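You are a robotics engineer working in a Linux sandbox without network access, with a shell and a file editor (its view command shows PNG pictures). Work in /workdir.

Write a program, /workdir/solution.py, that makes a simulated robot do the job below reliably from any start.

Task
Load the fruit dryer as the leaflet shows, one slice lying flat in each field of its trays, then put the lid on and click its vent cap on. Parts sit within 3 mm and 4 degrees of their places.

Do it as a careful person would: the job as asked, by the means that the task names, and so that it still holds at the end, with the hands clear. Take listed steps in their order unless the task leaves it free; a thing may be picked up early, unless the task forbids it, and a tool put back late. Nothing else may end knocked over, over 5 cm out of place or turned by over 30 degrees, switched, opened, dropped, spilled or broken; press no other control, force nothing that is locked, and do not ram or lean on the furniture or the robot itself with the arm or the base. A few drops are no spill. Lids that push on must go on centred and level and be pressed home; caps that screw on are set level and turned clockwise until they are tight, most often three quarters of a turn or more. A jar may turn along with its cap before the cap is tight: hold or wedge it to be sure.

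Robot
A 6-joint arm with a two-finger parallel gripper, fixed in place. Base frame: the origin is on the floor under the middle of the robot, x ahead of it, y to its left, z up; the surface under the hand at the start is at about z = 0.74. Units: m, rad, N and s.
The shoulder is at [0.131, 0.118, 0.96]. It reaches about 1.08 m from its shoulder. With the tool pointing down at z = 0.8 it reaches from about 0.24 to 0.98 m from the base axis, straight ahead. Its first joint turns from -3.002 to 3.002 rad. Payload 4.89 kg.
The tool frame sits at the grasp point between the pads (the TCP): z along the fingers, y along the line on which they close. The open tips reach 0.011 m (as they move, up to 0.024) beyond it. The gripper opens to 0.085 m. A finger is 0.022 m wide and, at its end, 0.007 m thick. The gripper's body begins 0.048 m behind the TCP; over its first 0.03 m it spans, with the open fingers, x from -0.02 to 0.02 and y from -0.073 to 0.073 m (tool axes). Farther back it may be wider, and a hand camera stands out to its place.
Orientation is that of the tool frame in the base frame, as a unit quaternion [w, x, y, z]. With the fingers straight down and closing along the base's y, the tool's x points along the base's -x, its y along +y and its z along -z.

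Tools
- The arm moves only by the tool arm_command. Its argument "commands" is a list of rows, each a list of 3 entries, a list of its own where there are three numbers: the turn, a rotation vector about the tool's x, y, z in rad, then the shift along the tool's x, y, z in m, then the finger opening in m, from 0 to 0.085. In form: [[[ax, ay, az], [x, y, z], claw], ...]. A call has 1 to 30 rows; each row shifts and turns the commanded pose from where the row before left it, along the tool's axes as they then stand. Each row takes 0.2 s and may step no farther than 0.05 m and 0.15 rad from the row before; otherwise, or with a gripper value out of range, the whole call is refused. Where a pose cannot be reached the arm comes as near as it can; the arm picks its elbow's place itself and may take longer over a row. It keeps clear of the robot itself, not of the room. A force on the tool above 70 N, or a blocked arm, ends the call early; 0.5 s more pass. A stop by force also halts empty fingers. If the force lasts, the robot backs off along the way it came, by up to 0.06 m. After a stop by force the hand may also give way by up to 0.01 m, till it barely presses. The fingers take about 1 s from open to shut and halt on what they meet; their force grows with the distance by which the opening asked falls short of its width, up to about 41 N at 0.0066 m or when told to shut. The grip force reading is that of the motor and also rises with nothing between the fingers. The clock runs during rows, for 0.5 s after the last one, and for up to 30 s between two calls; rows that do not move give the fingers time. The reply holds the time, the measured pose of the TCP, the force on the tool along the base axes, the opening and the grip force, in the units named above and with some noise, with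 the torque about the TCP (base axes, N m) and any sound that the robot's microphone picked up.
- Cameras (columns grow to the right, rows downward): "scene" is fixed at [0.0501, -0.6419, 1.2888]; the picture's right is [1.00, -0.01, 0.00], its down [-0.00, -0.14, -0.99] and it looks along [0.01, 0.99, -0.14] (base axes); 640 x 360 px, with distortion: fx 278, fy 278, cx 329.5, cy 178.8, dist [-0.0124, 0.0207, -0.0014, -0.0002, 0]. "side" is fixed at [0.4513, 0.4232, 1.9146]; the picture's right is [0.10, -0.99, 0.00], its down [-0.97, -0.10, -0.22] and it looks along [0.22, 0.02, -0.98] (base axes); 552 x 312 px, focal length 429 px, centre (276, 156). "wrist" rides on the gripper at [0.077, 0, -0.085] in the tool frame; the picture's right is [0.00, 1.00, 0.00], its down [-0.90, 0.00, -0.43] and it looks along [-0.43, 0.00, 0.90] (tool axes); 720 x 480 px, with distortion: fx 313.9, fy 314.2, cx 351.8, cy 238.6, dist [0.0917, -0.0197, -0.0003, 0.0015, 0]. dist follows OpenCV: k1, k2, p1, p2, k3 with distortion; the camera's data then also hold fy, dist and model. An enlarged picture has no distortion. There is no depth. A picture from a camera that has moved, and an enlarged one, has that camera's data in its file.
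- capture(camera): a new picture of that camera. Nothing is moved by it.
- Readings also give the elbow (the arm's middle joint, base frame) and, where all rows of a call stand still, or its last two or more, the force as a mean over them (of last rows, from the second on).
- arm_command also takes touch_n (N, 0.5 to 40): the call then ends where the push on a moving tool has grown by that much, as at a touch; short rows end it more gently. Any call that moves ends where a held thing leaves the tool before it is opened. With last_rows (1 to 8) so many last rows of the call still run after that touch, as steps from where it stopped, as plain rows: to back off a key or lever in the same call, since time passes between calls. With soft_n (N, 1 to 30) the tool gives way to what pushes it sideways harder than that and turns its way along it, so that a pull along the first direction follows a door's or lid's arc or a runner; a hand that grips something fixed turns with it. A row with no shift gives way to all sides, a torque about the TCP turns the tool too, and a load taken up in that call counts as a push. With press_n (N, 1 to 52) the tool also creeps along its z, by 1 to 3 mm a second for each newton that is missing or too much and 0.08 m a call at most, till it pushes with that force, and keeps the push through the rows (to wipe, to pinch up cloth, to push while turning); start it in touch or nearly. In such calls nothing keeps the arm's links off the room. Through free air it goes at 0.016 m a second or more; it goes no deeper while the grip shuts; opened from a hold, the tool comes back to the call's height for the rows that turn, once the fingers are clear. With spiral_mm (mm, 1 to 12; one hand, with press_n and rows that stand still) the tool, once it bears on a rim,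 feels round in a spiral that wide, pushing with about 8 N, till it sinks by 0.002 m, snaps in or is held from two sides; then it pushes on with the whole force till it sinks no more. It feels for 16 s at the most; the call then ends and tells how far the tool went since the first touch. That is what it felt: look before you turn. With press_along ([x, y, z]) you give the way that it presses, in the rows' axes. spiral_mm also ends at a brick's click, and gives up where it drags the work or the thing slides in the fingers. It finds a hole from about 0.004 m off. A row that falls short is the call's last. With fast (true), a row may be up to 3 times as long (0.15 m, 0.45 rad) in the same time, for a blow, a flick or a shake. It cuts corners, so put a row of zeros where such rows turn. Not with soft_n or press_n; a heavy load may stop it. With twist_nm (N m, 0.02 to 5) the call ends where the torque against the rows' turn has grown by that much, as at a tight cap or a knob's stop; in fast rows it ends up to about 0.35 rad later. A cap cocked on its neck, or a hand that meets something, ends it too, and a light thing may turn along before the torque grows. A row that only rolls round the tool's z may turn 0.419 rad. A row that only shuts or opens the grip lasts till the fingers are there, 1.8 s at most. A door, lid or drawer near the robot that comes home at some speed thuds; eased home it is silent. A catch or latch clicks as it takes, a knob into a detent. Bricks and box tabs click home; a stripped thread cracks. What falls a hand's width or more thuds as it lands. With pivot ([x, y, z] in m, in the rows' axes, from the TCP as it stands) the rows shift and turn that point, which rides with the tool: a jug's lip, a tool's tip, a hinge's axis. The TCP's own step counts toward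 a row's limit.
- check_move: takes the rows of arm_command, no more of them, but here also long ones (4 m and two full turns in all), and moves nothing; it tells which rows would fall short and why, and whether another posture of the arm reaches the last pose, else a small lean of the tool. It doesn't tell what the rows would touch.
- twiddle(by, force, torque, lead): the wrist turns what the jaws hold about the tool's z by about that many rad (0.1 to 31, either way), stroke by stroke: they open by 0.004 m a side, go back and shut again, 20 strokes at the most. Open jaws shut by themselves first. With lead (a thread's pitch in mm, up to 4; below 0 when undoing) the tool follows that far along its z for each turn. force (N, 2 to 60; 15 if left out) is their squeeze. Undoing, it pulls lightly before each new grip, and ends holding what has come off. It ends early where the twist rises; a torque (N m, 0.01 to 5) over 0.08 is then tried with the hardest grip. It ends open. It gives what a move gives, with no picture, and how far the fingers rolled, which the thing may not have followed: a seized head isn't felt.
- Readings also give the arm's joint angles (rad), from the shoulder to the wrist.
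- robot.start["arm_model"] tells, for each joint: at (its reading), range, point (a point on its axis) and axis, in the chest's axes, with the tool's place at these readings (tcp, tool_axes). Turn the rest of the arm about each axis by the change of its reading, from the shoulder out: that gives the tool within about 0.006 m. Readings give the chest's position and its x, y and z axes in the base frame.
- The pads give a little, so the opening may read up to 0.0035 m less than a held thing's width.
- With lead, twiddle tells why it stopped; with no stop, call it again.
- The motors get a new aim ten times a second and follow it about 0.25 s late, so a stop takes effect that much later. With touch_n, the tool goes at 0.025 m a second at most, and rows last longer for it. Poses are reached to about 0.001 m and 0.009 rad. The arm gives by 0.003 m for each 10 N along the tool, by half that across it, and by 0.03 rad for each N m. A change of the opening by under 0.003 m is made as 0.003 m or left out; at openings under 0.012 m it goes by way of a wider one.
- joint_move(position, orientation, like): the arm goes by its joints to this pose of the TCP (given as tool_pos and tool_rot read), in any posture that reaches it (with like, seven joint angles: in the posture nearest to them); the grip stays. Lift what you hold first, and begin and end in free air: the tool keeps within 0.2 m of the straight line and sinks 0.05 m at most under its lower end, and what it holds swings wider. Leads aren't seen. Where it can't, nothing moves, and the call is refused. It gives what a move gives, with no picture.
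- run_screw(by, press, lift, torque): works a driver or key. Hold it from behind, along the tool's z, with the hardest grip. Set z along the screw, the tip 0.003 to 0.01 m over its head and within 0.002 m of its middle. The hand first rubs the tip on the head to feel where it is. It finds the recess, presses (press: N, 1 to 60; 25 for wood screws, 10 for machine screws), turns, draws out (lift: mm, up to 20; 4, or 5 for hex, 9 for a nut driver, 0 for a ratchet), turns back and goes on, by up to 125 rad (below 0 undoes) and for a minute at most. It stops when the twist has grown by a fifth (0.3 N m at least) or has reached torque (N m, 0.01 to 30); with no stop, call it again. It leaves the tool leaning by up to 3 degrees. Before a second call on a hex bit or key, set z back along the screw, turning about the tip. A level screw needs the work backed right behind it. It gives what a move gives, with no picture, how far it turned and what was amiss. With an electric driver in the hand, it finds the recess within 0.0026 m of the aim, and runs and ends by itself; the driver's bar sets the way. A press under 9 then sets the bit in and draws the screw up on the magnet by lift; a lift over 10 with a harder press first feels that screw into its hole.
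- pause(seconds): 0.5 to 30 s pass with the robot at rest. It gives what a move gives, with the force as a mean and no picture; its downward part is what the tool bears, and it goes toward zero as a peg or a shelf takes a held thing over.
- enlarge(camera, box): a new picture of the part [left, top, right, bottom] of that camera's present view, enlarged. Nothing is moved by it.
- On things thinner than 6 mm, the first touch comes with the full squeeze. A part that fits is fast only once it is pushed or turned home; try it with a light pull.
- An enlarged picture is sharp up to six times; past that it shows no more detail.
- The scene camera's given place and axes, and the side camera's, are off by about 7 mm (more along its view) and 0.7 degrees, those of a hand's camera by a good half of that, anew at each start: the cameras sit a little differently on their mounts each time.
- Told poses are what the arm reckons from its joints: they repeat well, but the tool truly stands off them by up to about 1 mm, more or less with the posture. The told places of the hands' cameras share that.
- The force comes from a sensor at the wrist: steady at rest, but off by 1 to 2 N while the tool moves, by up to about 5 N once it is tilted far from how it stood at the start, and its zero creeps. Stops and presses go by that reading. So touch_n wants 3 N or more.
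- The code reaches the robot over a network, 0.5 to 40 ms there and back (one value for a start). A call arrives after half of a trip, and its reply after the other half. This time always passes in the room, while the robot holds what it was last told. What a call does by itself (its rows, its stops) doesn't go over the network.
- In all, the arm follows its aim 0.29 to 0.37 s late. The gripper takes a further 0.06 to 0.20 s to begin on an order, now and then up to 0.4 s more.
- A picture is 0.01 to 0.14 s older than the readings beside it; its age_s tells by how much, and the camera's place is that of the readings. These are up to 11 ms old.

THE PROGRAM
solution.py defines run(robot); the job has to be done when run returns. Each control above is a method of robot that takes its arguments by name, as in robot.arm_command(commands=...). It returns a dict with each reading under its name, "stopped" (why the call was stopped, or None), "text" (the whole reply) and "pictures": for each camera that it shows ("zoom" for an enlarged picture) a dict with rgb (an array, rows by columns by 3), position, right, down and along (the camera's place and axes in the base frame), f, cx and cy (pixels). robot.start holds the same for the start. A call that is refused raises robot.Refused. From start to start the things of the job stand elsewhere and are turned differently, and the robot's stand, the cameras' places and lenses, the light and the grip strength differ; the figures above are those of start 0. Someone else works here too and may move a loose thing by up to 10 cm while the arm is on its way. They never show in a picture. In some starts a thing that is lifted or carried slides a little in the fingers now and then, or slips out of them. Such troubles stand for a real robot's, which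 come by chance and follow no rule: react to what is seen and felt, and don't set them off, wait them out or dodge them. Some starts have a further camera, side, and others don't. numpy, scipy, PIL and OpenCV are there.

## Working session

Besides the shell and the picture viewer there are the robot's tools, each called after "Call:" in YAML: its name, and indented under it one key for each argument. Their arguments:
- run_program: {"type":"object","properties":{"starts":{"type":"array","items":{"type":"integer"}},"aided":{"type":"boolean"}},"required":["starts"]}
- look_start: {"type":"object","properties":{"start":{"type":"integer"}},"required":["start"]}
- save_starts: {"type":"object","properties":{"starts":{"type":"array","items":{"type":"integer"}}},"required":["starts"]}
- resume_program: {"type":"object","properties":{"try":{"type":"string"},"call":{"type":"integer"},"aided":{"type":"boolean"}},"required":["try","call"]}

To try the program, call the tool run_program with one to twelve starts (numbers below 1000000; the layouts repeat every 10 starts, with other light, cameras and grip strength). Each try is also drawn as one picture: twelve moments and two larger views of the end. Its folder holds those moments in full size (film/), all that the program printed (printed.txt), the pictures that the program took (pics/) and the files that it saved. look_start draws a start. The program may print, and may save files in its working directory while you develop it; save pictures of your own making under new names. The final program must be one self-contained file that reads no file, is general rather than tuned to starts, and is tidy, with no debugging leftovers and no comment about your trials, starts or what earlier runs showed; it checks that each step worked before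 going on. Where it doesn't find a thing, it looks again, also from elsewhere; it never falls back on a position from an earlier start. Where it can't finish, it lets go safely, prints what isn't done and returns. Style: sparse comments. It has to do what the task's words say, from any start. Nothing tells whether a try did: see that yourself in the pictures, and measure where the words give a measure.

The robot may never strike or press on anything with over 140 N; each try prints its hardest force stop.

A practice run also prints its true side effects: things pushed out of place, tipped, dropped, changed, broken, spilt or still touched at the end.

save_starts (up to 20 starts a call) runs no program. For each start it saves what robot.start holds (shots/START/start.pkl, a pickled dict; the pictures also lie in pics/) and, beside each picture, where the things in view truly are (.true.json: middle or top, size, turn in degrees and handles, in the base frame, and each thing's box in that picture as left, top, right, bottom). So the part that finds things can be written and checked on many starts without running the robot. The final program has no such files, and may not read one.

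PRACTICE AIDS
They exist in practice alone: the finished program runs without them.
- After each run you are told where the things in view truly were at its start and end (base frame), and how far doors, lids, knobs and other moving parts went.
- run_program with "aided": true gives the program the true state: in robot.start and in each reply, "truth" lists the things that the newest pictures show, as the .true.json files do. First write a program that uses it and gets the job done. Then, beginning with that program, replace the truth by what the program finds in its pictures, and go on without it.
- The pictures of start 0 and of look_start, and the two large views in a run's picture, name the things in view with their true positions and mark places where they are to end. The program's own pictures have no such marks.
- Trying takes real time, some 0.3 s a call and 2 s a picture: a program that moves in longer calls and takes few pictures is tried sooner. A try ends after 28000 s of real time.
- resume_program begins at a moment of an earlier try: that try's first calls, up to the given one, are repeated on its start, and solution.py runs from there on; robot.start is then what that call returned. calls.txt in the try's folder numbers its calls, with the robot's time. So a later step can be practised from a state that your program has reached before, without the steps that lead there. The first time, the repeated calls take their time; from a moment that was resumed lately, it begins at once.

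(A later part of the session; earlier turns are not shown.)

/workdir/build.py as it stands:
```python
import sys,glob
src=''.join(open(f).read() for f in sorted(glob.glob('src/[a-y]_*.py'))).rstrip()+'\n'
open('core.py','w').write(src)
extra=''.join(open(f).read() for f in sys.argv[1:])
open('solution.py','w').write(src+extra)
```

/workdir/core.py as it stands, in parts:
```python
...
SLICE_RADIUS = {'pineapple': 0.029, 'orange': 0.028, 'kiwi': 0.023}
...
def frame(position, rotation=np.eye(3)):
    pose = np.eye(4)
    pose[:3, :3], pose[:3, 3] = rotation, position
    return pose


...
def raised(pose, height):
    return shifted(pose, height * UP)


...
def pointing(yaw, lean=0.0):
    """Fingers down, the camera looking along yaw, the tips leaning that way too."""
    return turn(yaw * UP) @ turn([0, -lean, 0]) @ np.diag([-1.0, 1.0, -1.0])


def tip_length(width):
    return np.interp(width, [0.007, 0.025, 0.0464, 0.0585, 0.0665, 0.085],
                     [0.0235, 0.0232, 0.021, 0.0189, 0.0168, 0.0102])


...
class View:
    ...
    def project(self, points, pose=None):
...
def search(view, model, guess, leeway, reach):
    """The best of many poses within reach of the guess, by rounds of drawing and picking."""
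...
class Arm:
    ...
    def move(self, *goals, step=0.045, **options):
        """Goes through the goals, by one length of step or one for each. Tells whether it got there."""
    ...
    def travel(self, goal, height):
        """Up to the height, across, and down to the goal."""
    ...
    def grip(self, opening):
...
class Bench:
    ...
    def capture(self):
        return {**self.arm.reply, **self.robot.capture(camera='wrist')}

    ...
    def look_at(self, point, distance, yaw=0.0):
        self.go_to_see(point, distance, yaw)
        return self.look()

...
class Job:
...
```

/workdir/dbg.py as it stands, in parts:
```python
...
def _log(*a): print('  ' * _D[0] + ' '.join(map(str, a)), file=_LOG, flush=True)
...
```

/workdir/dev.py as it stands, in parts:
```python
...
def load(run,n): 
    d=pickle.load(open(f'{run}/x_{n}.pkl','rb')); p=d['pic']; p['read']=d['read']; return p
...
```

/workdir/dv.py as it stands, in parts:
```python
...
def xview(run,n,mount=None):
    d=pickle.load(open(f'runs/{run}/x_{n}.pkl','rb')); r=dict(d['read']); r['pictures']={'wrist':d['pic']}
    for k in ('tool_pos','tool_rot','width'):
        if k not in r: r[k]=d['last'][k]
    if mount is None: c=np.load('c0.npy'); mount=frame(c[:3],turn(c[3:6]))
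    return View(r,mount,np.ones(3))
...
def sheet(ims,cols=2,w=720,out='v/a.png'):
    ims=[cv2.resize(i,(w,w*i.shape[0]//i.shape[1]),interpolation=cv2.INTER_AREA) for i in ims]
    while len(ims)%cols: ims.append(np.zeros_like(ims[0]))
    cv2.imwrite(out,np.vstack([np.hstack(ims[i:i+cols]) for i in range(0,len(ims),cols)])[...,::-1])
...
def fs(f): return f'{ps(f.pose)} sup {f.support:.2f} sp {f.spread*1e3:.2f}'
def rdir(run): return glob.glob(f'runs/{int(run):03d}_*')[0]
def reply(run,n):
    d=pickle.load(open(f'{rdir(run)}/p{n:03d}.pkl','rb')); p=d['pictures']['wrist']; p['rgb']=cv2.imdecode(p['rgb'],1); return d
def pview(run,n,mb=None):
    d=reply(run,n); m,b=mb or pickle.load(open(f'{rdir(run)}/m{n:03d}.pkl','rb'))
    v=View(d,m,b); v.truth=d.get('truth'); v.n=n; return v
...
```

View /workdir/runs/013_start1/film.png

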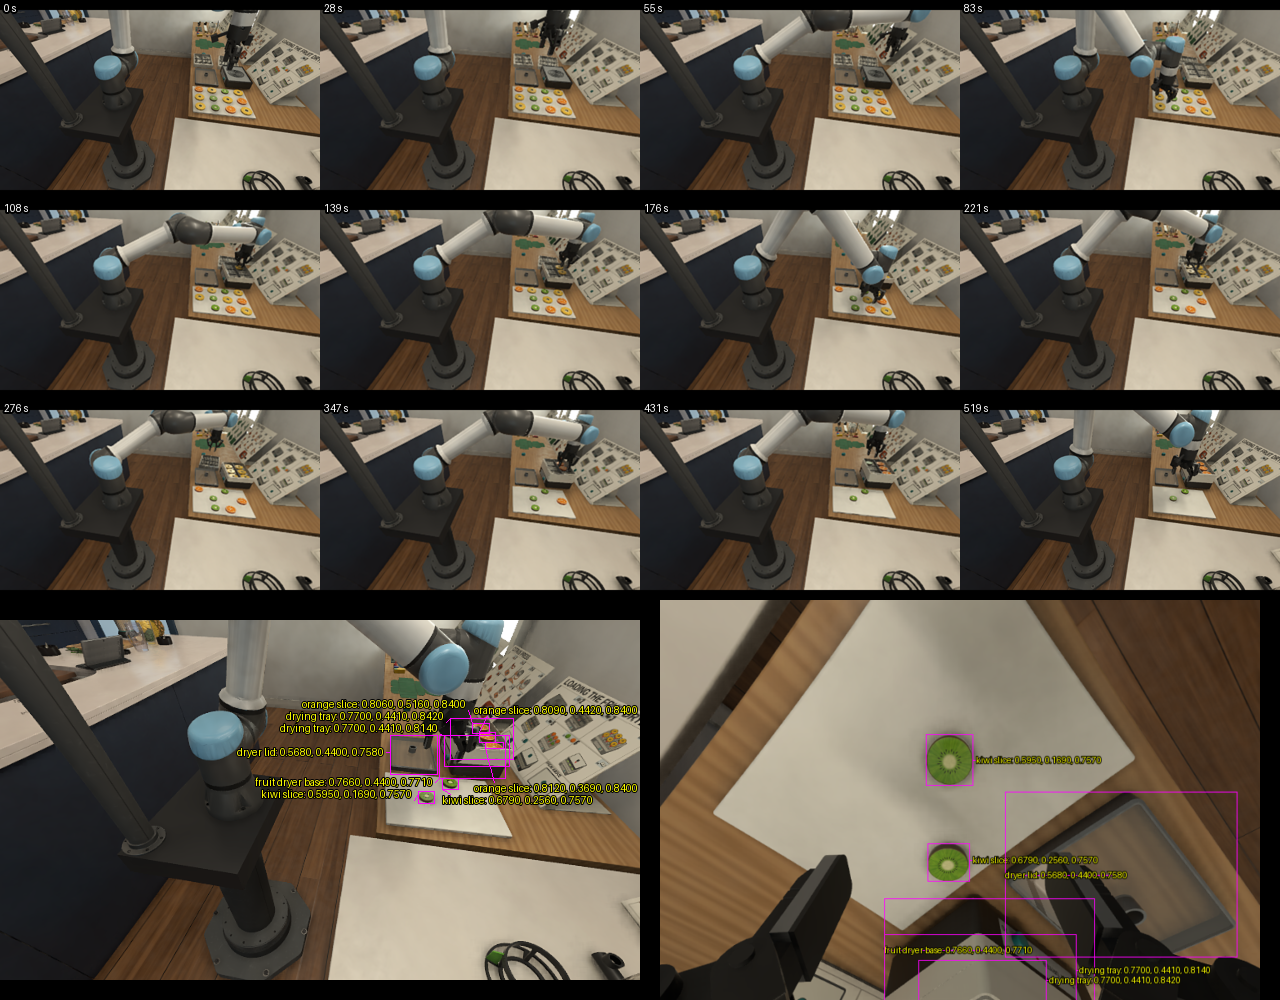

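```bash
cd /workdir && grep -n -E "> take|> lay|^ *! |set_down" runs/013_start1/log.txt | cut -c1-140 | tail -50
```

```text
571:  > lay  pineapple (-0.0740 -0.0390)
574:    > take  pineapple [0.6828 0.1725 0.7474 y-0.0 t0.2] ((0.8128 0.0000) (0.5628 0.0000) (1.0628 0.0000) (0.3128 0.0000) (1.3128 0.0000)
592:    > set_down  [0.7318 0.5137 0.8078 y46.6 t0.0]
663:  > lay  pineapple (0.0000 -0.0390)
666:    > take  pineapple [0.7671 0.0907 0.7579 y0.0 t0.1] ((0.8306 0.0000) (0.5806 0.0000) (1.0806 0.0000) (0.3306 0.0000) (1.3306 0.0000) 
684:    > set_down  [0.7327 0.4395 0.8078 y47.6 t0.0]
760:  > lay  pineapple (0.0740 -0.0390)
763:    > take  pineapple [0.7620 0.2579 0.7526 y0.0 t0.2] ((0.8312 0.0000) (0.5812 0.0000) (1.0812 0.0000) (0.3312 0.0000) (1.3312 0.0000) 
781:    > set_down  [0.7355 0.3657 0.8078 y47.6 t0.0]
842:  > take  tray [0.6152 0.6950 0.7404 y80.8 t0.1] 
858:  > set_down  [0.7707 0.4410 0.8268 y92.6 t0.0]
900:  > lay  orange (-0.0740 0.0390)
903:    > take  orange [0.5107 0.2522 0.7523 y0.0 t0.2] ((0.8310 0.0800) (0.5810 0.0800) (1.0810 0.0800) (0.3310 0.0800) (1.3310 0.0800) (0.
921:    > set_down  [0.8073 0.5173 0.8358 y47.6 t0.0]
997:  > lay  orange (0.0000 0.0390)
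1000:    > take  orange [0.6844 0.0877 0.7485 y0.0 t0.1] ((0.8346 0.0000) (0.5846 0.0000) (1.0846 0.0000) (0.3346 0.0000) (1.3346 0.0000) (0
1018:    > set_down  [0.8098 0.4435 0.8358 y47.8 t0.0]
1094:  > lay  orange (0.0740 0.0390)
1097:    > take  orange [0.7643 0.1738 0.7529 y-0.0 t0.0] ((0.8322 0.0000) (0.5822 0.0000) (1.0822 0.0000) (0.3322 0.0000) (1.3322 0.0000) (
1115:    > set_down  [0.8127 0.3698 0.8358 y47.6 t0.0]
1191:  > lay  kiwi (-0.0740 -0.0390)
1194:    > take  kiwi [0.5996 0.0854 0.7491 y-0.0 t0.0] ((0.8319 0.0000) (0.5819 0.0000) (1.0819 0.0000) (0.3319 0.0000) (1.3319 0.0000) (0.
1204:    ! take Mishap('the fingers missed the kiwi')
1205:  ! lay Mishap('the fingers missed the kiwi')
1206:! fill Mishap('the fingers missed the kiwi')
1244:  > lay  kiwi (-0.0740 -0.0390)
1247:    > take  kiwi [0.5996 0.0854 0.7491 y-0.0 t0.0] ((0.8321 0.0000) (0.5821 0.0000) (1.0821 0.0000) (0.3321 0.0000) (1.3321 0.0000) (0.
1258:    ! carry_to Mishap('the kiwi slipped out of the fingers')
1259:  ! lay Mishap('the kiwi slipped out of the fingers')
1260:! fill Mishap('the kiwi slipped out of the fingers')
1336:  > lay  kiwi (0.0000 -0.0390)
1339:    > take  kiwi [0.5991 0.1688 0.7493 y-0.0 t0.2] ((0.8316 0.0000) (0.5816 0.0000) (1.0816 0.0000) (0.3316 0.0000) (1.3316 0.0000) (0.
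1349:    ! take Mishap('the fingers missed the kiwi')
1350:  ! lay Mishap('the fingers missed the kiwi')
1351:! fill Mishap('the fingers missed the kiwi')
1387:  > lay  kiwi (0.0000 -0.0390)
1390:    > take  kiwi [0.5991 0.1688 0.7493 y-0.0 t0.2] ((0.8319 0.0000) (0.5819 0.0000) (1.0819 0.0000) (0.3319 0.0000) (1.3319 0.0000) (0.
1400:    ! take Mishap('the fingers missed the kiwi')
1401:  ! lay Mishap('the fingers missed the kiwi')
1402:! fill Mishap('the fingers missed the kiwi')
1439:  > lay  kiwi (0.0000 -0.0390)
1442:    > take  kiwi [0.5991 0.1688 0.7493 y-0.0 t0.2] ((0.8318 0.0000) (0.5818 0.0000) (1.0818 0.0000) (0.3318 0.0000) (1.3318 0.0000) (0.
1452:    ! take Mishap('the fingers missed the kiwi')
1453:  ! lay Mishap('the fingers missed the kiwi')
1454:! fill Mishap('the fingers missed the kiwi')
1491:  > lay  kiwi (0.0000 -0.0390)
1494:    > take  kiwi [0.5991 0.1688 0.7493 y-0.0 t0.2] ((0.8322 0.0000) (0.5822 0.0000) (1.0822 0.0000) (0.3322 0.0000) (1.3322 0.0000) (0.
1504:    ! take Mishap('the fingers missed the kiwi')
1505:  ! lay Mishap('the fingers missed the kiwi')
1506:! fill Mishap('the fingers missed the kiwi')
```

```bash
cd /workdir && awk '/> lay  ?kiwi/{f=1} f' runs/013_start1/log.txt | grep -v -E "^ *fit|PIC" | cut -c1-230 | head -90
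```

```text
  > lay  kiwi (-0.0740 -0.0390)
    > hint  kiwi
    < hint = [0.5996 0.0854 0.7491 y-0.0 t0.0]
    > take  kiwi [0.5996 0.0854 0.7491 y-0.0 t0.0] ((0.8319 0.0000) (0.5819 0.0000) (1.0819 0.0000) (0.3319 0.0000) (1.3319 0.0000) (0.0819 0.0000) (1.5819 0.0000) (-0.1681 0.0000) (1.8319 0.0000) (-0.4181 0.0000) (2.0819 0.0000) 
      > choose_grasp  kiwi [0.5996 0.0854 0.7491 y-0.0 t0.0] ((0.8319 0.0000) (0.5819 0.0000) (1.0819 0.0000) (0.3319 0.0000) (1.3319 0.0000) (0.0819 0.0000) (1.5819 0.0000) (-0.1681 0.0000) (1.8319 0.0000) (-0.4181 0.0000) (2.081
      < choose_grasp = (0.8319 0.0000)
      #207 t401.7 n15 [0.5991, 0.0857, 0.822] F [-0.2, -0.1, 0.5] w 0.0579 0.0
        #209 t405.3 n14 [0.5998, 0.0867, 0.7743] F [-0.5, 0.3, 0.3] w 0.0579 0.1
      < lower  [0.5995 0.0865 0.7745 y-132.3 t180.0] = -0.0002
      #210 t407.3 n1 [0.5997, 0.0868, 0.7747] F [-0.1, 0.2, 0.1] w 0.0445 1.7 stopped in row 1: the held thing left the tool; the commanded pose is now the measured one
      #211 t408.2 n1 [0.5998, 0.0867, 0.7752] F [-0.4, 0.4, 0.9] w 0.0413 2.1
    ! take Mishap('the fingers missed the kiwi')
  ! lay Mishap('the fingers missed the kiwi')
! fill Mishap('the fingers missed the kiwi')
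> let_go 
  #212 t409.2 n1 [0.5997, 0.0867, 0.7751] F [-0.3, 0.4, 0.2] w 0.0474 0.1
  #213 t411.5 n8 [0.6003, 0.0871, 0.9147] F [-0.1, 0.4, -0.7] w 0.0474 0.0
  #214 t413.0 n1 [0.6004, 0.0871, 0.9148] F [0.0, 0.3, -0.7] w 0.0851 0.0
> fill  
  > view_stack 
    #215 t415.9 n11 [0.7916, 0.443, 1.0114] F [0.0, -0.1, -0.3] w 0.0851 0.0
    > follow_stack  V60
    < follow_stack = True
  < view_stack = V60
  > slices_in_tray  V60
  < slices_in_tray = ((orange [0.8123 0.3697 0.8362 y0.0 t0.4]) (orange [0.8065 0.5170 0.8362 y-0.0 t0.5]) (orange [0.8092 0.4428 0.8362 y-0.0 t0.5]))
  > lay  kiwi (-0.0740 -0.0390)
    > hint  kiwi
    < hint = [0.5996 0.0854 0.7491 y-0.0 t0.0]
    > take  kiwi [0.5996 0.0854 0.7491 y-0.0 t0.0] ((0.8321 0.0000) (0.5821 0.0000) (1.0821 0.0000) (0.3321 0.0000) (1.3321 0.0000) (0.0821 0.0000) (1.5821 0.0000) (-0.1679 0.0000) (1.8321 0.0000) (-0.4179 0.0000) (2.0821 0.0000) 
      > choose_grasp  kiwi [0.5996 0.0854 0.7491 y-0.0 t0.0] ((0.8321 0.0000) (0.5821 0.0000) (1.0821 0.0000) (0.3321 0.0000) (1.3321 0.0000) (0.0821 0.0000) (1.5821 0.0000) (-0.1679 0.0000) (1.8321 0.0000) (-0.4179 0.0000) (2.082
      < choose_grasp = (0.8321 0.0000)
      #217 t420.2 n15 [0.6, 0.0854, 0.8211] F [-0.2, 0.0, 0.1] w 0.0579 0.1
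        #219 t423.8 n14 [0.5996, 0.0873, 0.7738] F [-0.3, 0.1, 0.3] w 0.0579 0.1
      < lower  [0.5996 0.0867 0.7741 y-132.3 t180.0] = -0.0003
      #220 t425.1 n1 [0.5999, 0.087, 0.7743] F [-0.1, -0.2, 2.7] w 0.0413 2.9
    > carry_to  [0.7280 0.5139 0.8358 y47.7 t0.0]
      #221 t428.8 n15 [0.727, 0.5139, 0.8946] F [-0.1, -0.4, 0.1] w 0.0406 2.1
    ! carry_to Mishap('the kiwi slipped out of the fingers')
  ! lay Mishap('the kiwi slipped out of the fingers')
! fill Mishap('the kiwi slipped out of the fingers')
> let_go 
  #222 t429.9 n1 [0.7271, 0.5138, 0.8946] F [-0.1, -0.1, 0.2] w 0.0467 0.0
  #223 t431.0 n2 [0.7275, 0.514, 0.9148] F [-0.3, -0.1, -0.3] w 0.0467 0.0
  #224 t432.4 n1 [0.7276, 0.5141, 0.9149] F [-0.2, 0.0, -0.4] w 0.0851 0.0
> fill  
  > view_stack 
    #225 t434.5 n7 [0.7922, 0.4433, 1.0107] F [-0.3, 0.4, 0.0] w 0.0851 0.0
    > follow_stack  V62
    < follow_stack = True
  < view_stack = V62
  > slices_in_tray  V62
  < slices_in_tray = ((orange [0.8121 0.3694 0.8362 y0.0 t0.5]) (orange [0.8090 0.4426 0.8361 y0.0 t0.3]) (orange [0.8062 0.5167 0.8362 y-0.0 t0.5]) (kiwi [0.7259 0.5133 0.8347 y-0.0 t0.8]))
  > nudge  kiwi [0.7259 0.5133 0.8347 y-0.0 t0.8] [0.7278 0.5137 0.8358 y-87.4 t0.0]
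    #227 t437.7 n9 [0.7258, 0.5135, 0.8979] F [0.2, -0.1, 0.4] w 0.0282 0.1
      #228 t441.6 n16 [0.7257, 0.5137, 0.8679] F [-0.2, 0.4, 2.1] w 0.0282 0.3 stopped in row 16: the force on the tool changed by as much as was asked; the commanded pose now lies on the r
    < lower  [0.7259 0.5133 0.8676 y-132.4 t180.0] 0.0040 = 0.0003
    #229 t442.9 n3 [0.7273, 0.5138, 0.8675] F [-1.9, 0.0, 2.8] w 0.0282 0.1
    #230 t444.4 n4 [0.7273, 0.5137, 0.9017] F [0.2, 0.0, -0.8] w 0.0282 0.1
  > view_stack 
    #231 t446.9 n9 [0.791, 0.4424, 1.011] F [-0.1, 0.7, -0.5] w 0.0848 0.1
    > follow_stack  V63
    < follow_stack = True
  < view_stack = V63
  > slices_in_tray  V63
  < slices_in_tray = ((orange [0.8123 0.3694 0.8362 y0.0 t0.5]) (orange [0.8092 0.4426 0.8362 y-0.0 t0.4]) (orange [0.8064 0.5167 0.8363 y-0.0 t0.5]) (kiwi [0.7276 0.5135 0.8348 y-0.0 t0.7]))
  > lay  kiwi (0.0000 -0.0390)
    > hint  kiwi
    < hint = [0.5991 0.1688 0.7493 y-0.0 t0.2]
    > take  kiwi [0.5991 0.1688 0.7493 y-0.0 t0.2] ((0.8316 0.0000) (0.5816 0.0000) (1.0816 0.0000) (0.3316 0.0000) (1.3316 0.0000) (0.0816 0.0000) (1.5816 0.0000) (-0.1684 0.0000) (1.8316 0.0000) (-0.4184 0.0000) (2.0816 0.0000) 
      > choose_grasp  kiwi [0.5991 0.1688 0.7493 y-0.0 t0.2] ((0.8316 0.0000) (0.5816 0.0000) (1.0816 0.0000) (0.3316 0.0000) (1.3316 0.0000) (0.0816 0.0000) (1.5816 0.0000) (-0.1684 0.0000) (1.8316 0.0000) (-0.4184 0.0000) (2.081
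      < choose_grasp = (0.8316 0.0000)
      #233 t450.8 n13 [0.5994, 0.1689, 0.822] F [0.3, 0.0, 0.3] w 0.0579 0.1
        #235 t454.4 n14 [0.5972, 0.1707, 0.7752] F [-0.3, 0.0, 0.5] w 0.0579 0.0
      < lower  [0.5973 0.1706 0.7747 y-132.4 t180.0] = 0.0005
      #236 t456.3 n1 [0.5969, 0.1708, 0.7746] F [-0.2, -0.2, 0.3] w 0.0464 0.7 stopped in row 1: the held thing left the tool; the commanded pose is now the measured one
      #237 t457.2 n1 [0.5969, 0.1708, 0.7749] F [-0.1, -0.1, 1.3] w 0.0413 1.6
    ! take Mishap('the fingers missed the kiwi')
  ! lay Mishap('the fingers missed the kiwi')
! fill Mishap('the fingers missed the kiwi')
> let_go 
  #238 t459.5 n8 [0.5967, 0.171, 0.9144] F [-0.2, 0.3, -0.4] w 0.0413 1.5
  #239 t461.2 n1 [0.5967, 0.171, 0.9144] F [-0.1, 0.3, -0.4] w 0.0851 0.1 heard: thud
> fill  
  > view_stack 
    #240 t464.1 n11 [0.792, 0.4429, 1.0105] F [-0.5, -0.2, 0.2] w 0.0848 0.2
    > follow_stack  V65
    < follow_stack = True
  < view_stack = V65
  > slices_in_tray  V65
```

```bash
cd /workdir && cat > t6.py <<'E'
import re,sys
for f in sys.argv[1:]:
    kind=None; out=[]
    for l in open(f+'/log.txt'):
        m=re.search(r'> take  (\w+)',l)
        if m:
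            if out: print(kind,' | '.join(out))
            kind=m[1]; out=[]; on=False
        if kind and '< lower' in l and not out: on=True; continue
        if kind and on:
            m=re.search(r'#(\d+) t\S+ n(\d+) .* F (\[.*\]) w (\S+) (\S+)(.*)',l)
            if m:
                out.append(f'{m[1]}:{float(m[4])*1e3:.1f}/{m[5]}'+('*' if 'left the tool' in m[6] else '')+('T' if 'force on the tool' in m[6] else '')+(' thud' if 'thud' in m[6] else ''))
                if len(out)>=6: on=False
    print(kind,' | '.join(out)); print()
E
python t6.py runs/013_start{0,1,2,3}; python - <<'E'
import pickle
for n in (58,59,64,65,66,70):
    d=pickle.load(open(f'/workdir/runs/013_start1/p{n:03d}.pkl','rb'))
    t=d['truth']
    print(n,[ {k:v for k,v in x.items() if 'box' not in k} for x in (t if isinstance(t,list) else t.get('wrist',t)) if 'kiwi' in str(x)])
E
```

```text
tray 33:4.9/38.8 | 34:4.9/38.9 | 36:4.9/38.8T | 37:18.6/0.1 | 38:18.6/0.0 | 39:85.1/0.1
pineapple 46:55.9/14.7 | 47:55.9/15.2 | 49:55.9/15.0 | 50:55.9/14.8T | 51:60.4/0.1 | 52:60.4/0.0
pineapple 60:55.9/15.1 | 61:55.9/15.6 | 63:55.9/15.4 | 64:60.4/0.1 | 65:60.4/0.0 | 66:85.1/0.0
pineapple 71:55.9/14.5 | 72:55.9/13.7 | 74:55.9/14.4 | 75:60.4/0.2 | 76:60.4/0.0 | 77:85.1/0.1
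pineapple 82:55.1/11.8 | 83:55.1/11.0 | 85:55.1/11.3 | 86:59.7/0.1 | 87:59.7/0.2 | 88:85.1/0.1
pineapple 99:55.9/15.3 | 100:55.9/15.4 | 102:55.9/15.2T | 103:60.0/0.0 | 104:60.4/0.0 | 105:85.1/0.0
pineapple 116:55.5/12.1 | 117:55.5/11.8 | 119:55.5/11.6 | 120:59.7/0.0 | 121:60.0/0.0 | 122:85.1/0.1
pineapple 139:55.1/12.6 | 140:54.7/11.6 | 142:54.7/11.2 | 143:58.5/0.1 | 144:59.3/0.1 | 145:85.1/0.1

tray 33:4.8/38.0 | 34:4.8/37.9 | 36:4.8/37.8T | 37:18.9/0.0 | 38:18.9/0.1 | 39:85.1/0.0
pineapple 46:56.3/14.3 | 47:56.3/14.0 | 49:56.3/13.9 | 50:60.5/0.1 | 51:60.5/0.0 | 52:85.1/0.0
pineapple 63:55.7/11.2 | 64:55.7/11.1 | 66:55.7/11.8 | 67:60.2/0.0 | 68:60.5/0.0 | 69:85.1/0.0
pineapple 80:55.0/9.0 | 81:55.0/9.6 | 83:55.0/9.5T | 84:59.5/0.0 | 85:59.5/0.0 | 86:85.1/0.1
pineapple 91:56.0/11.7 | 92:56.0/12.1 | 94:56.0/12.4 | 95:60.5/0.1 | 96:60.5/0.1 | 97:85.1/0.0
pineapple 108:56.0/13.4 | 109:56.0/13.0 | 111:56.0/12.4 | 112:60.2/0.0 | 113:60.5/0.1 | 114:85.1/0.1
pineapple 125:56.3/13.5 | 126:56.3/12.7 | 128:56.3/13.7T | 129:60.8/0.0 | 130:60.8/0.0 | 131:85.1/0.1
tray 146:4.8/37.5 | 147:4.8/37.8 | 149:4.8/37.4T | 150:18.9/0.0 | 151:18.9/0.0 | 152:85.1/0.2
orange 159:53.1/6.1 | 160:53.1/6.7 | 162:53.1/6.5 | 163:57.6/0.1 | 164:57.6/0.0 | 165:85.1/0.0
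orange 176:53.1/7.9 | 177:53.1/8.6 | 179:53.1/8.2 | 180:58.2/0.1 | 181:58.2/0.0 | 182:85.1/0.1
orange 193:53.1/7.5 | 194:53.1/6.2 | 196:53.1/7.0 | 197:57.6/0.0 | 198:57.6/0.0 | 199:85.1/0.0
kiwi 210:44.5/1.7* | 211:41.3/2.1 | 212:47.4/0.1 | 213:47.4/0.0 | 214:85.1/0.0 | 215:85.1/0.0
kiwi 220:41.3/2.9 | 221:40.6/2.1 | 222:46.7/0.0 | 223:46.7/0.0 | 224:85.1/0.0 | 225:85.1/0.0
kiwi 236:46.4/0.7* | 237:41.3/1.6 | 238:41.3/1.5 | 239:85.1/0.1 thud | 240:84.8/0.2
kiwi 245:38.7/3.1* | 246:40.3/2.2 | 247:46.4/0.0 | 248:46.4/0.1 | 249:85.1/0.0 | 250:85.1/0.1
kiwi 255:58.2/0.1 | 256:38.7/4.2 | 257:45.1/0.0 | 258:45.1/0.1 | 259:85.1/0.1 | 260:85.1/0.1
kiwi 265:58.2/0.2 | 266:34.9/15.0 | 267:41.3/0.7 | 268:41.3/1.0 | 269:85.1/0.1 thud | 270:85.1/0.2

tray 33:4.7/28.4 | 34:4.7/29.0 | 36:4.7/28.5T | 37:18.7/0.0 | 38:18.7/0.0 | 39:85.3/0.0
pineapple 46:56.4/14.7 | 47:56.4/14.6 | 49:56.4/14.0 | 50:56.4/14.5T | 51:60.8/0.0 | 52:60.8/0.0
pineapple 60:56.4/13.9 | 61:56.4/13.8 | 63:56.4/14.3 | 64:60.3/0.0 | 65:60.8/0.0 | 66:85.3/0.1
pineapple 77:55.9/10.7 | 78:55.9/10.8 | 80:55.9/10.9 | 81:59.5/0.0 | 82:60.3/0.0 | 83:85.3/0.0
pineapple 94:54.9/8.4 | 95:54.9/7.8 | 97:54.9/8.3 | 98:58.8/0.0 | 99:58.8/0.2 | 100:85.3/0.2
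pineapple 117:55.9/14.2 | 118:55.9/14.4 | 120:55.9/13.6T | 121:55.9/13.6 | 122:55.9/14.0T | 123:60.3/0.0
pineapple 138:55.9/13.4 | 139:55.9/13.3 | 141:55.9/12.9T | 142:60.1/0.1 | 143:60.3/0.1 | 144:85.3/0.1
pineapple 161:55.9/11.0 | 162:55.9/10.8 | 164:55.9/10.6T | 165:55.9/10.8 | 166:55.9/11.5 | 167:55.9/11.3T
pineapple 177:55.6/13.3 | 178:55.6/12.8 | 180:55.6/13.0 | 181:59.3/0.1 | 182:60.1/0.0 | 183:85.3/0.0
pineapple 200:54.9/8.7 | 201:54.9/8.8 | 203:54.9/8.9 | 204:58.5/0.1 | 205:59.5/0.0 | 206:85.3/0.0

tray 33:4.8/25.3 | 34:4.8/24.9 | 36:4.8/25.5T | 37:18.7/0.0 | 38:18.7/0.0 | 39:85.2/0.1
pineapple 46:56.4/12.2 | 47:56.4/12.9 | 49:56.4/11.8T | 50:60.7/0.1 | 51:60.7/0.1 | 52:84.8/0.2
pineapple 57:55.6/10.6 | 58:55.6/11.0 | 60:55.6/11.0T | 61:59.5/0.0 | 62:60.0/0.2 | 63:85.2/0.0
pineapple 74:55.2/9.2 | 75:55.2/8.8 | 77:55.2/8.4 | 78:59.5/0.0 | 79:60.0/0.0 | 80:84.8/0.0
pineapple 91:55.9/11.9 | 92:55.9/11.6 | 94:55.9/12.3 | 95:59.5/0.0 | 96:60.4/0.0 | 97:85.2/0.0
pineapple 108:56.4/12.1 | 109:56.4/12.2 | 111:56.4/12.0 | 112:60.0/0.0 | 113:60.7/0.0 | 114:85.2/0.0
pineapple 131:56.4/13.6 | 132:56.4/13.7 | 134:56.4/14.1 | 135:60.4/0.1 | 136:60.7/0.1 | 137:85.2/0.2
tray 

58 [{'name': 'kiwi slice', 'centre': [0.678, 0.256, 0.757], 'size': [0.046, 0.046, 0.01], 'yaw': 112.0, 'tilt': 0, 'foot_top_z': [0.752, 0.762]}, {'name': 'kiwi slice', 'centre': [0.599, 0.086, 0.757], 'size': [0.046, 0.046, 0.01], 'yaw': 179.0, 'tilt': 0, 'foot_top_z': [0.752, 0.762]}, {'name': 'kiwi slice', 'centre': [0.596, 0.17, 0.757], 'size': [0.046, 0.046, 0.01], 'yaw': -114.0, 'tilt': 0, 'foot_top_z': [0.752, 0.762]}]
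59 [{'name': 'kiwi slice', 'centre': [0.678, 0.256, 0.757], 'size': [0.046, 0.046, 0.01], 'yaw': 112.0, 'tilt': 0, 'foot_top_z': [0.752, 0.762]}, {'name': 'kiwi slice', 'centre': [0.599, 0.086, 0.757], 'size': [0.046, 0.046, 0.01], 'yaw': 179.0, 'tilt': 0, 'foot_top_z': [0.752, 0.762]}, {'name': 'kiwi slice', 'centre': [0.596, 0.17, 0.757], 'size': [0.046, 0.046, 0.01], 'yaw': -114.0, 'tilt': 0, 'foot_top_z': [0.752, 0.762]}]
64 [{'name': 'kiwi slice', 'centre': [0.678, 0.256, 0.757], 'size': [0.046, 0.046, 0.01], 'yaw': 112.0, 'tilt': 0, 'foot_top_z': [0.752, 0.762]}, {'name': 'kiwi slice', 'centre': [0.727, 0.513, 0.84], 'size': [0.046, 0.046, 0.01], 'yaw': 178.0, 'tilt': 0, 'foot_top_z': [0.835, 0.845]}, {'name': 'kiwi slice', 'centre': [0.596, 0.17, 0.757], 'size': [0.046, 0.046, 0.01], 'yaw': -114.0, 'tilt': 0, 'foot_top_z': [0.752, 0.762]}]
65 [{'name': 'kiwi slice', 'centre': [0.678, 0.256, 0.757], 'size': [0.046, 0.046, 0.01], 'yaw': 112.0, 'tilt': 0, 'foot_top_z': [0.752, 0.762]}, {'name': 'kiwi slice', 'centre': [0.727, 0.513, 0.84], 'size': [0.046, 0.046, 0.01], 'yaw': 178.0, 'tilt': 0, 'foot_top_z': [0.835, 0.845]}, {'name': 'kiwi slice', 'centre': [0.595, 0.17, 0.757], 'size': [0.046, 0.046, 0.01], 'yaw': -115.0, 'tilt': 0, 'foot_top_z': [0.752, 0.762]}]
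66 [{'name': 'kiwi slice', 'centre': [0.678, 0.256, 0.757], 'size': [0.046, 0.046, 0.01], 'yaw': 112.0, 'tilt': 0, 'foot_top_z': [0.752, 0.762]}, {'name': 'kiwi slice', 'centre': [0.727, 0.513, 0.84], 'size': [0.046, 0.046, 0.01], 'yaw': 178.0, 'tilt': 0, 'foot_top_z': [0.835, 0.845]}, {'name': 'kiwi slice', 'centre': [0.595, 0.17, 0.757], 'size': [0.046, 0.046, 0.01], 'yaw': -115.0, 'tilt': 0, 'foot_top_z': [0.752, 0.762]}]
70 [{'name': 'kiwi slice', 'centre': [0.678, 0.256, 0.757], 'size': [0.046, 0.046, 0.01], 'yaw': 112.0, 'tilt': 0, 'foot_top_z': [0.752, 0.762]}, {'name': 'kiwi slice', 'centre': [0.727, 0.513, 0.84], 'size': [0.046, 0.046, 0.01], 'yaw': 178.0, 'tilt': 0, 'foot_top_z': [0.835, 0.845]}, {'name': 'kiwi slice', 'centre': [0.596, 0.169, 0.757], 'size': [0.046, 0.046, 0.01], 'yaw': -116.0, 'tilt': 0, 'foot_top_z': [0.752, 0.762]}]
```

```bash
cd /workdir && sed -n '1390,1412p;1442,1460p;1494,1513p' runs/013_start1/log.txt | grep -v choose_grasp | cut -c1-250; sed -n '1194,1204p;1247,1256p;1339,1349p' runs/013_start1/log.txt | grep fit; grep -n -E "^ *(2[0-9][0-9])" runs/013_start1/calls.txt | sed -n '64,72p' | cut -c1-200
```

```text
    > take  kiwi [0.5991 0.1688 0.7493 y-0.0 t0.2] ((0.8319 0.0000) (0.5819 0.0000) (1.0819 0.0000) (0.3319 0.0000) (1.3319 0.0000) (0.0819 0.0000) (1.5819 0.0000) (-0.1681 0.0000) (1.8319 0.0000) (-0.4181 0.0000) (2.0819 0.0000) (-0.6681 0.0000) (2.
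      #242 t467.9 n13 [0.5989, 0.1686, 0.8222] F [0.2, 0.4, 0.2] w 0.0579 0.0
      #243 PIC 66
      fit V66 84 [0.5991 0.1688 0.7493 y-0.0 t0.2] -> [0.5973 0.1718 0.7499 y-0.0 t0.8] sup 1.00 sp 0.26
        #244 t471.5 n14 [0.5978, 0.1715, 0.7729] F [0.0, 0.3, 0.4] w 0.0579 0.0
      < lower  [0.5973 0.1718 0.7727 y-132.3 t180.0] = 0.0002
      #245 t474.2 n1 [0.5977, 0.1714, 0.7746] F [0.3, 0.3, 0.6] w 0.0387 3.1 stopped in row 1: the held thing left the tool; the commanded pose is now the measured one
      #246 t475.7 n1 [0.5976, 0.1714, 0.7746] F [-0.1, 0.4, 0.2] w 0.0403 2.2
    ! take Mishap('the fingers missed the kiwi')
  ! lay Mishap('the fingers missed the kiwi')
! fill Mishap('the fingers missed the kiwi')
> let_go 
  #247 t477.0 n1 [0.5976, 0.1714, 0.7746] F [-0.2, 0.3, -0.2] w 0.0464 0.0
  #248 t479.3 n8 [0.5976, 0.1715, 0.9145] F [0.2, 0.3, -0.5] w 0.0464 0.1
  #249 t480.8 n1 [0.5976, 0.1715, 0.9146] F [0.2, 0.2, -0.8] w 0.0851 0.0
> fill  
  > view_stack 
    #250 t483.3 n9 [0.7909, 0.443, 1.0113] F [0.0, 0.2, 0.1] w 0.0851 0.1
    #251 PIC 67
    > follow_stack  V67
      fit V67 1134 [0.7700 0.4416 0.8268 y-87.3 t0.0] -> [0.7701 0.4416 0.8267 y-87.3 t0.1] sup 0.81 sp 0.08
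    > take  kiwi [0.5991 0.1688 0.7493 y-0.0 t0.2] ((0.8318 0.0000) (0.5818 0.0000) (1.0818 0.0000) (0.3318 0.0000) (1.3318 0.0000) (0.0818 0.0000) (1.5818 0.0000) (-0.1682 0.0000) (1.8318 0.0000) (-0.4182 0.0000) (2.0818 0.0000) (-0.6682 0.0000) (2.
      #252 t487.1 n13 [0.5991, 0.1691, 0.8222] F [-0.5, 0.1, 0.0] w 0.0582 0.0
      #253 PIC 68
      fit V68 84 [0.5991 0.1688 0.7493 y-0.0 t0.2] -> [0.5983 0.1723 0.7473 y-0.0 t1.5] sup 0.97 sp 0.27
        #254 t491.2 n15 [0.5984, 0.1725, 0.7713] F [-0.2, 0.5, 0.7] w 0.0582 0.1 stopped in row 15: the force on the tool changed by as much as was asked; the commanded pose now lies on the r
      < lower  [0.5983 0.1723 0.7701 y-132.3 t180.0] = 0.0012
      #255 t492.3 n2 [0.5985, 0.1724, 0.7723] F [-0.3, 0.0, -0.2] w 0.0582 0.1
      #256 t493.8 n1 [0.5985, 0.1721, 0.7746] F [-1.0, -0.6, 5.7] w 0.0387 4.2
    ! take Mishap('the fingers missed the kiwi')
  ! lay Mishap('the fingers missed the kiwi')
! fill Mishap('the fingers missed the kiwi')
> let_go 
  #257 t495.3 n1 [0.5984, 0.1721, 0.7746] F [-0.2, 0.1, 0.0] w 0.0451 0.0
  #258 t497.6 n8 [0.5979, 0.1721, 0.9155] F [-0.3, 0.0, -0.8] w 0.0451 0.1
  #259 t499.1 n1 [0.598, 0.1722, 0.9155] F [-0.2, 0.1, -0.5] w 0.0851 0.1
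> fill  
  > view_stack 
    > take  kiwi [0.5991 0.1688 0.7493 y-0.0 t0.2] ((0.8322 0.0000) (0.5822 0.0000) (1.0822 0.0000) (0.3322 0.0000) (1.3322 0.0000) (0.0822 0.0000) (1.5822 0.0000) (-0.1678 0.0000) (1.8322 0.0000) (-0.4178 0.0000) (2.0822 0.0000) (-0.6678 0.0000) (2.
      #262 t505.4 n13 [0.5991, 0.1688, 0.8218] F [-0.2, -0.1, 0.1] w 0.0582 0.1
      #263 PIC 70
      fit V70 84 [0.5991 0.1688 0.7493 y-0.0 t0.2] -> [0.5983 0.1720 0.7474 y-0.0 t1.4] sup 0.92 sp 0.28
        #264 t509.4 n14 [0.5986, 0.1723, 0.7713] F [0.3, 0.0, 0.9] w 0.0582 0.4 stopped in row 14: the force on the tool changed by as much as was asked; the commanded pose now lies on the r
      < lower  [0.5983 0.1720 0.7703 y-132.3 t180.0] = 0.0010
      #265 t510.4 n2 [0.5985, 0.1721, 0.7722] F [-0.1, 0.1, 0.6] w 0.0582 0.2
      #266 t512.6 n1 [0.5979, 0.1723, 0.7752] F [-2.9, 0.9, 8.0] w 0.0349 15.0
    ! take Mishap('the fingers missed the kiwi')
  ! lay Mishap('the fingers missed the kiwi')
! fill Mishap('the fingers missed the kiwi')
> let_go 
  #267 t513.7 n1 [0.5983, 0.172, 0.7745] F [-0.6, 0.1, 4.0] w 0.0413 0.7
  #268 t516.0 n8 [0.5979, 0.1723, 0.9153] F [-0.1, 0.1, -0.2] w 0.0413 1.0
  #269 t517.7 n1 [0.5979, 0.1723, 0.9153] F [-0.1, 0.2, -0.1] w 0.0851 0.1 heard: thud
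> let_go 
  #270 t518.6 n1 [0.5979, 0.1723, 0.9153] F [-0.1, 0.0, -0.1] w 0.0851 0.2
  #271 t519.4 n1 [0.598, 0.1723, 0.9153] F [-0.4, 0.0, -0.2] w 0.0851 0.1
      fit V59 84 [0.5996 0.0854 0.7491 y-0.0 t0.0] -> [0.5995 0.0865 0.7517 y-0.0 t0.3] sup 1.00 sp 0.25
      fit V61 84 [0.5996 0.0854 0.7491 y-0.0 t0.0] -> [0.5996 0.0867 0.7513 y-0.0 t0.1] sup 1.00 sp 0.26
      fit V64 84 [0.5991 0.1688 0.7493 y-0.0 t0.2] -> [0.5973 0.1706 0.7519 y-0.0 t0.1] sup 1.00 sp 0.25
263:263 505.5 s capture
264:264 509.4 s arm_command
265:265 510.4 s arm_command
266:266 512.6 s arm_command
267:267 513.7 s arm_command
268:268 516.0 s arm_command
269:269 517.7 s arm_command
270:270 518.6 s arm_command
271:271 519.4 s arm_command
```

```bash
cd /workdir && python - <<'E'
import re
s=open('dv.py').read()
s=s.replace("def rdir(run): return glob.glob(f'runs/{int(run):03d}_*')[0]","def rdir(run):\n    run,_,s=str(run).partition('/')\n    return glob.glob(f'runs/{int(run):03d}_start{s or \"*\"}')[0]")
open('dv.py','w').write(s)
E
cat > t7.py <<'E'
from dv import *
ims=[]
for n in (59,61,64,66,68,70):
    v=pview('13/1',n); im=reply('13/1',n)['pictures']['wrist']['rgb']
    t=min([x for x in v.truth if 'kiwi' in x['name']],key=lambda x:np.linalg.norm(np.array(x['centre'])-v.tool[:3,3]))
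    c=v.project(np.array(t['centre'])).astype(int)
    cr=cv2.resize(im[c[1]-70:c[1]+70,c[0]-70:c[0]+70],None,fx=3,fy=3,interpolation=cv2.INTER_CUBIC); cv2.putText(cr,str(n),(5,25),0,.8,(255,0,0),2); ims.append(cr)
sheet(ims,3,420)
E
python t7.py
```

```text
(no output)
```

View /workdir/v/a.png

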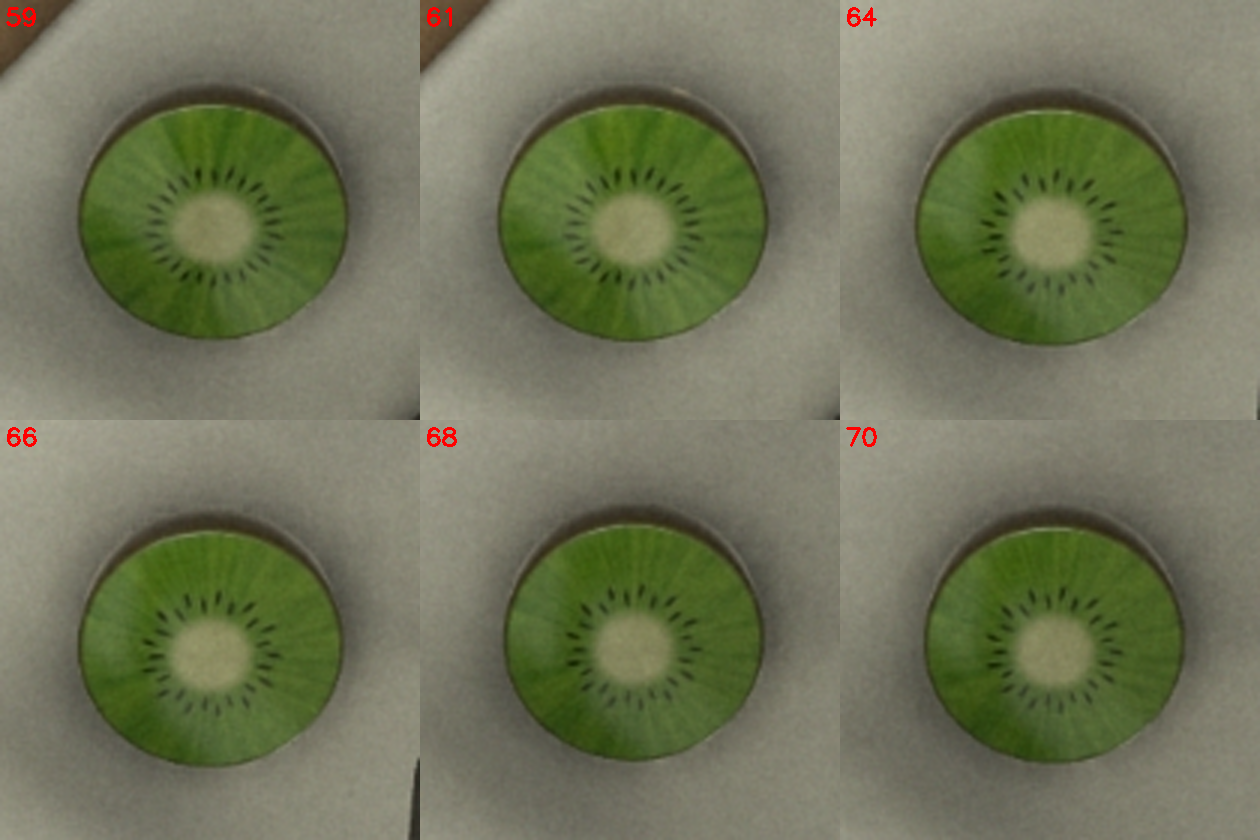

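```bash
cd /workdir && cat > x_grip.py <<'E'

def _run(robot):
    job = Job(robot); arm, bench = job.arm, job.bench
    bench.look_at(np.array([0.64, 0.17, 0.75]), 0.42, 0.2)
    truth = robot.capture(camera='wrist')['truth']
    def of(name): return sorted([np.array(t['centre']) for t in truth if name in t['name']], key=lambda c: c[0])
    plan = [('kiwi', 0, True, (45, 44, 43, 42, 41, 40)), ('kiwi', 1, False, (45, 44, 43, 42, 41, 40)), ('kiwi', 2, True, (43, 43, 43)),
            ('orange', 0, True, (55, 54, 53, 52)), ('pineapple', 0, True, (57, 56, 55, 54))]
    for fruit, i, stepped, asks in plan:
        c = of(fruit)[i]; D = 2 * SLICE_RADIUS[fruit]
        pose = frame((c[0], c[1], 0.752 + 0.0035 + tip_length(D - 0.003)), pointing(0.8))
        arm.opening = D + 0.012
        arm.travel(raised(pose, 0.03), 0.85)
        r = robot.capture(camera='wrist'); _log('REF', fruit, r['n'])
        for ask in asks:
            ask /= 1e3
            arm.move(pose, step=0.01)
            out = []
            for o in ([ask + 0.0062, ask + 0.0031, ask] if stepped else [ask]):
                arm.opening = o
                arm.reply = robot.arm_command(commands=[[[0, 0, 0], [0, 0, 0], o]])
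                out.append(f'{arm.width*1e3:.1f}/{arm.reply["gripper_force"]}' + ('*' if arm.reply['stopped'] else ''))
            arm.aim = pose
            ok = arm.move(raised(pose, 0.015), step=0.01)
            r = robot.capture(camera='wrist')
            t = min([t for t in r['truth'] if fruit in t['name']], key=lambda t: np.linalg.norm(np.array(t['centre']) - c))
            out.append(f'lift {arm.width*1e3:.1f}/{arm.reply["gripper_force"]} ok{ok} z{t["centre"][2]} tilt{t["tilt"]} P{r["n"]}')
            arm.move(pose, step=0.01)
            arm.grip(D + 0.012)
            arm.move(raised(pose, 0.03), step=0.015)
            r = robot.capture(camera='wrist')
            _log('RES', fruit, stepped, ask, *out, 'after', r['n'])
E
python build.py dbg.py x_grip.py
```

```text
(no output)
```

Call:
run_program:
  starts: [0,1,3]
  aided: true

```text
start 0: the program ran to its end; ended at 240 s after 231 calls; force stops 0; side effects: none; picture: runs/014_start0/film.png
truly, at the start (base frame, m): fruit dryer base middle [0.765, 0.45, 0.771], turned -95.0 degrees; drying tray middle [0.564, 0.706, 0.756], turned -89.0 degrees; pineapple ring middle [0.793, 0.259, 0.757], turned -91.0 degrees; pineapple ring middle [0.708, 0.176, 0.757], turned -24.0 degrees; pineapple ring middle [0.54, 0.094, 0.757], turned 43.0 degrees; pineapple ring middle [0.792, 0.091, 0.757], turned 110.0 degrees; pineapple ring middle [0.625, 0.261, 0.757], turned 177.0 degrees; pineapple ring middle [0.54, 0.178, 0.757], turned -116.0 degrees; drying tray middle [0.763, 0.716, 0.756], turned -89.0 degrees; orange slice middle [0.708, 0.092, 0.757], turned -91.0 degrees; orange slice middle [0.541, 0.262, 0.757], turned -24.0 degrees; orange slice middle [0.792, 0.175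, 0.757], turned 43.0 degrees; kiwi slice middle [0.709, 0.26, 0.757], turned 110.0 degrees; kiwi slice middle [0.624, 0.093, 0.757], turned 177.0 degrees; kiwi slice middle [0.624, 0.177, 0.757], turned -116.0 degrees; dryer lid middle [0.568, 0.44, 0.758], turned -90.0 degrees
truly, at the end (base frame, m): fruit dryer base middle [0.765, 0.45, 0.771], turned -95.0 degrees; drying tray middle [0.564, 0.706, 0.756], turned -89.0 degrees; pineapple ring middle [0.793, 0.259, 0.757], turned -91.0 degrees; pineapple ring middle [0.708, 0.176, 0.757], turned -24.0 degrees; pineapple ring middle [0.54, 0.093, 0.757], turned 43.0 degrees; pineapple ring middle [0.792, 0.091, 0.757], turned 110.0 degrees; pineapple ring middle [0.625, 0.261, 0.757], turned 177.0 degrees; pineapple ring middle [0.54, 0.178, 0.757], turned -116.0 degrees; drying tray middle [0.763, 0.716, 0.756], turned -89.0 degrees; orange slice middle [0.708, 0.092, 0.757], turned -91.0 degrees; orange slice middle [0.541, 0.261, 0.757], turned -24.0 degrees; orange slice middle [0.792, 0.175, 0.757], turned 43.0 degrees; kiwi slice middle [0.71, 0.259, 0.757], turned 110.0 degrees; kiwi slice middle [0.624, 0.092, 0.757], turned 177.0 degrees; kiwi slice middle [0.624, 0.176, 0.757], turned -117.0 degrees; dryer lid middle [0.568, 0.44, 0.758], turned -90.0 degrees
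calls {'pic': 53, 'call': 231} real 436 cpu 3

start 1: the program ran to its end; ended at 232 s after 231 calls; force stops 0; side effects: none; picture: runs/014_start1/film.png
truly, at the start (base frame, m): fruit dryer base middle [0.768, 0.44, 0.771], turned -89.0 degrees; drying tray middle [0.554, 0.72, 0.756], turned -89.0 degrees; pineapple ring middle [0.762, 0.258, 0.757], turned -89.0 degrees; pineapple ring middle [0.68, 0.172, 0.757], turned -22.0 degrees; pineapple ring middle [0.515, 0.083, 0.757], turned 45.0 degrees; pineapple ring middle [0.766, 0.09, 0.757], turned 112.0 degrees; pineapple ring middle [0.594, 0.254, 0.757], turned 179.0 degrees; pineapple ring middle [0.512, 0.167, 0.757], turned -114.0 degrees; drying tray middle [0.775, 0.705, 0.756], turned -99.0 degrees; orange slice middle [0.683, 0.088, 0.757], turned -89.0 degrees; orange slice middle [0.51, 0.251, 0.757], turned -22.0 degrees; orange slice middle [0.764, 0.174, 0.757], turned 45.0 degrees; kiwi slice middle [0.678, 0.256, 0.757], turned 112.0 degrees; kiwi slice middle [0.599, 0.086, 0.757], turned 179.0 degrees; kiwi slice middle [0.596, 0.17, 0.757], turned -114.0 degrees; dryer lid middle [0.568, 0.44, 0.758], turned -90.0 degrees
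truly, at the end (base frame, m): fruit dryer base middle [0.768, 0.44, 0.771], turned -89.0 degrees; drying tray middle [0.554, 0.72, 0.756], turned -89.0 degrees; pineapple ring middle [0.762, 0.258, 0.757], turned -89.0 degrees; pineapple ring middle [0.68, 0.172, 0.757], turned -22.0 degrees; pineapple ring middle [0.515, 0.083, 0.757], turned 45.0 degrees; pineapple ring middle [0.766, 0.09, 0.757], turned 112.0 degrees; pineapple ring middle [0.594, 0.254, 0.757], turned 179.0 degrees; pineapple ring middle [0.512, 0.167, 0.757], turned -114.0 degrees; drying tray middle [0.775, 0.705, 0.756], turned -99.0 degrees; orange slice middle [0.683, 0.088, 0.757], turned -89.0 degrees; orange slice middle [0.51, 0.252, 0.757], turned -22.0 degrees; orange slice middle [0.764, 0.174, 0.757], turned 45.0 degrees; kiwi slice middle [0.678, 0.256, 0.757], turned 112.0 degrees; kiwi slice middle [0.598, 0.086, 0.757], turned 179.0 degrees; kiwi slice middle [0.596, 0.171, 0.757], turned -114.0 degrees; dryer lid middle [0.568, 0.44, 0.758], turned -90.0 degrees
calls {'pic': 53, 'call': 231} real 400 cpu 3

start 3: the program ran to its end; ended at 226 s after 231 calls; force stops 0; side effects: none; picture: runs/014_start3/film.png
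truly, at the start (base frame, m): fruit dryer base middle [0.761, 0.44, 0.771], turned -90.0 degrees; drying tray middle [0.585, 0.72, 0.756], turned -91.0 degrees; pineapple ring middle [0.761, 0.258, 0.757], turned -90.0 degrees; pineapple ring middle [0.676, 0.174, 0.757], turned -23.0 degrees; pineapple ring middle [0.508, 0.09, 0.757], turned 44.0 degrees; pineapple ring middle [0.76, 0.09, 0.757], turned 111.0 degrees; pineapple ring middle [0.593, 0.258, 0.757], turned 178.0 degrees; pineapple ring middle [0.508, 0.174, 0.757], turned -115.0 degrees; drying tray middle [0.778, 0.713, 0.756], turned -84.0 degrees; orange slice middle [0.676, 0.09, 0.757], turned -90.0 degrees; orange slice middle [0.509, 0.258, 0.757], turned -23.0 degrees; orange slice middle [0.76, 0.174, 0.757], turned 44.0 degrees; kiwi slice middle [0.677, 0.258, 0.757], turned 111.0 degrees; kiwi slice middle [0.592, 0.09, 0.757], turned 178.0 degrees; kiwi slice middle [0.592, 0.174, 0.757], turned -115.0 degrees; dryer lid middle [0.57, 0.441, 0.758], turned -89.0 degrees
truly, at the end (base frame, m): fruit dryer base middle [0.761, 0.44, 0.771], turned -90.0 degrees; drying tray middle [0.585, 0.72, 0.756], turned -91.0 degrees; pineapple ring middle [0.761, 0.258, 0.757], turned -90.0 degrees; pineapple ring middle [0.676, 0.174, 0.757], turned -23.0 degrees; pineapple ring middle [0.508, 0.09, 0.757], turned 44.0 degrees; pineapple ring middle [0.76, 0.09, 0.757], turned 111.0 degrees; pineapple ring middle [0.593, 0.258, 0.757], turned 178.0 degrees; pineapple ring middle [0.508, 0.174, 0.757], turned -115.0 degrees; drying tray middle [0.778, 0.713, 0.756], turned -84.0 degrees; orange slice middle [0.676, 0.09, 0.757], turned -90.0 degrees; orange slice middle [0.509, 0.258, 0.757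], turned -23.0 degrees; orange slice middle [0.76, 0.174, 0.757], turned 44.0 degrees; kiwi slice middle [0.676, 0.257, 0.757], turned 110.0 degrees; kiwi slice middle [0.594, 0.089, 0.756], turned 170.0 degrees; kiwi slice middle [0.591, 0.173, 0.757], turned -122.0 degrees; dryer lid middle [0.57, 0.441, 0.758], turned -89.0 degrees
calls {'pic': 53, 'call': 231} real 434 cpu 3
```

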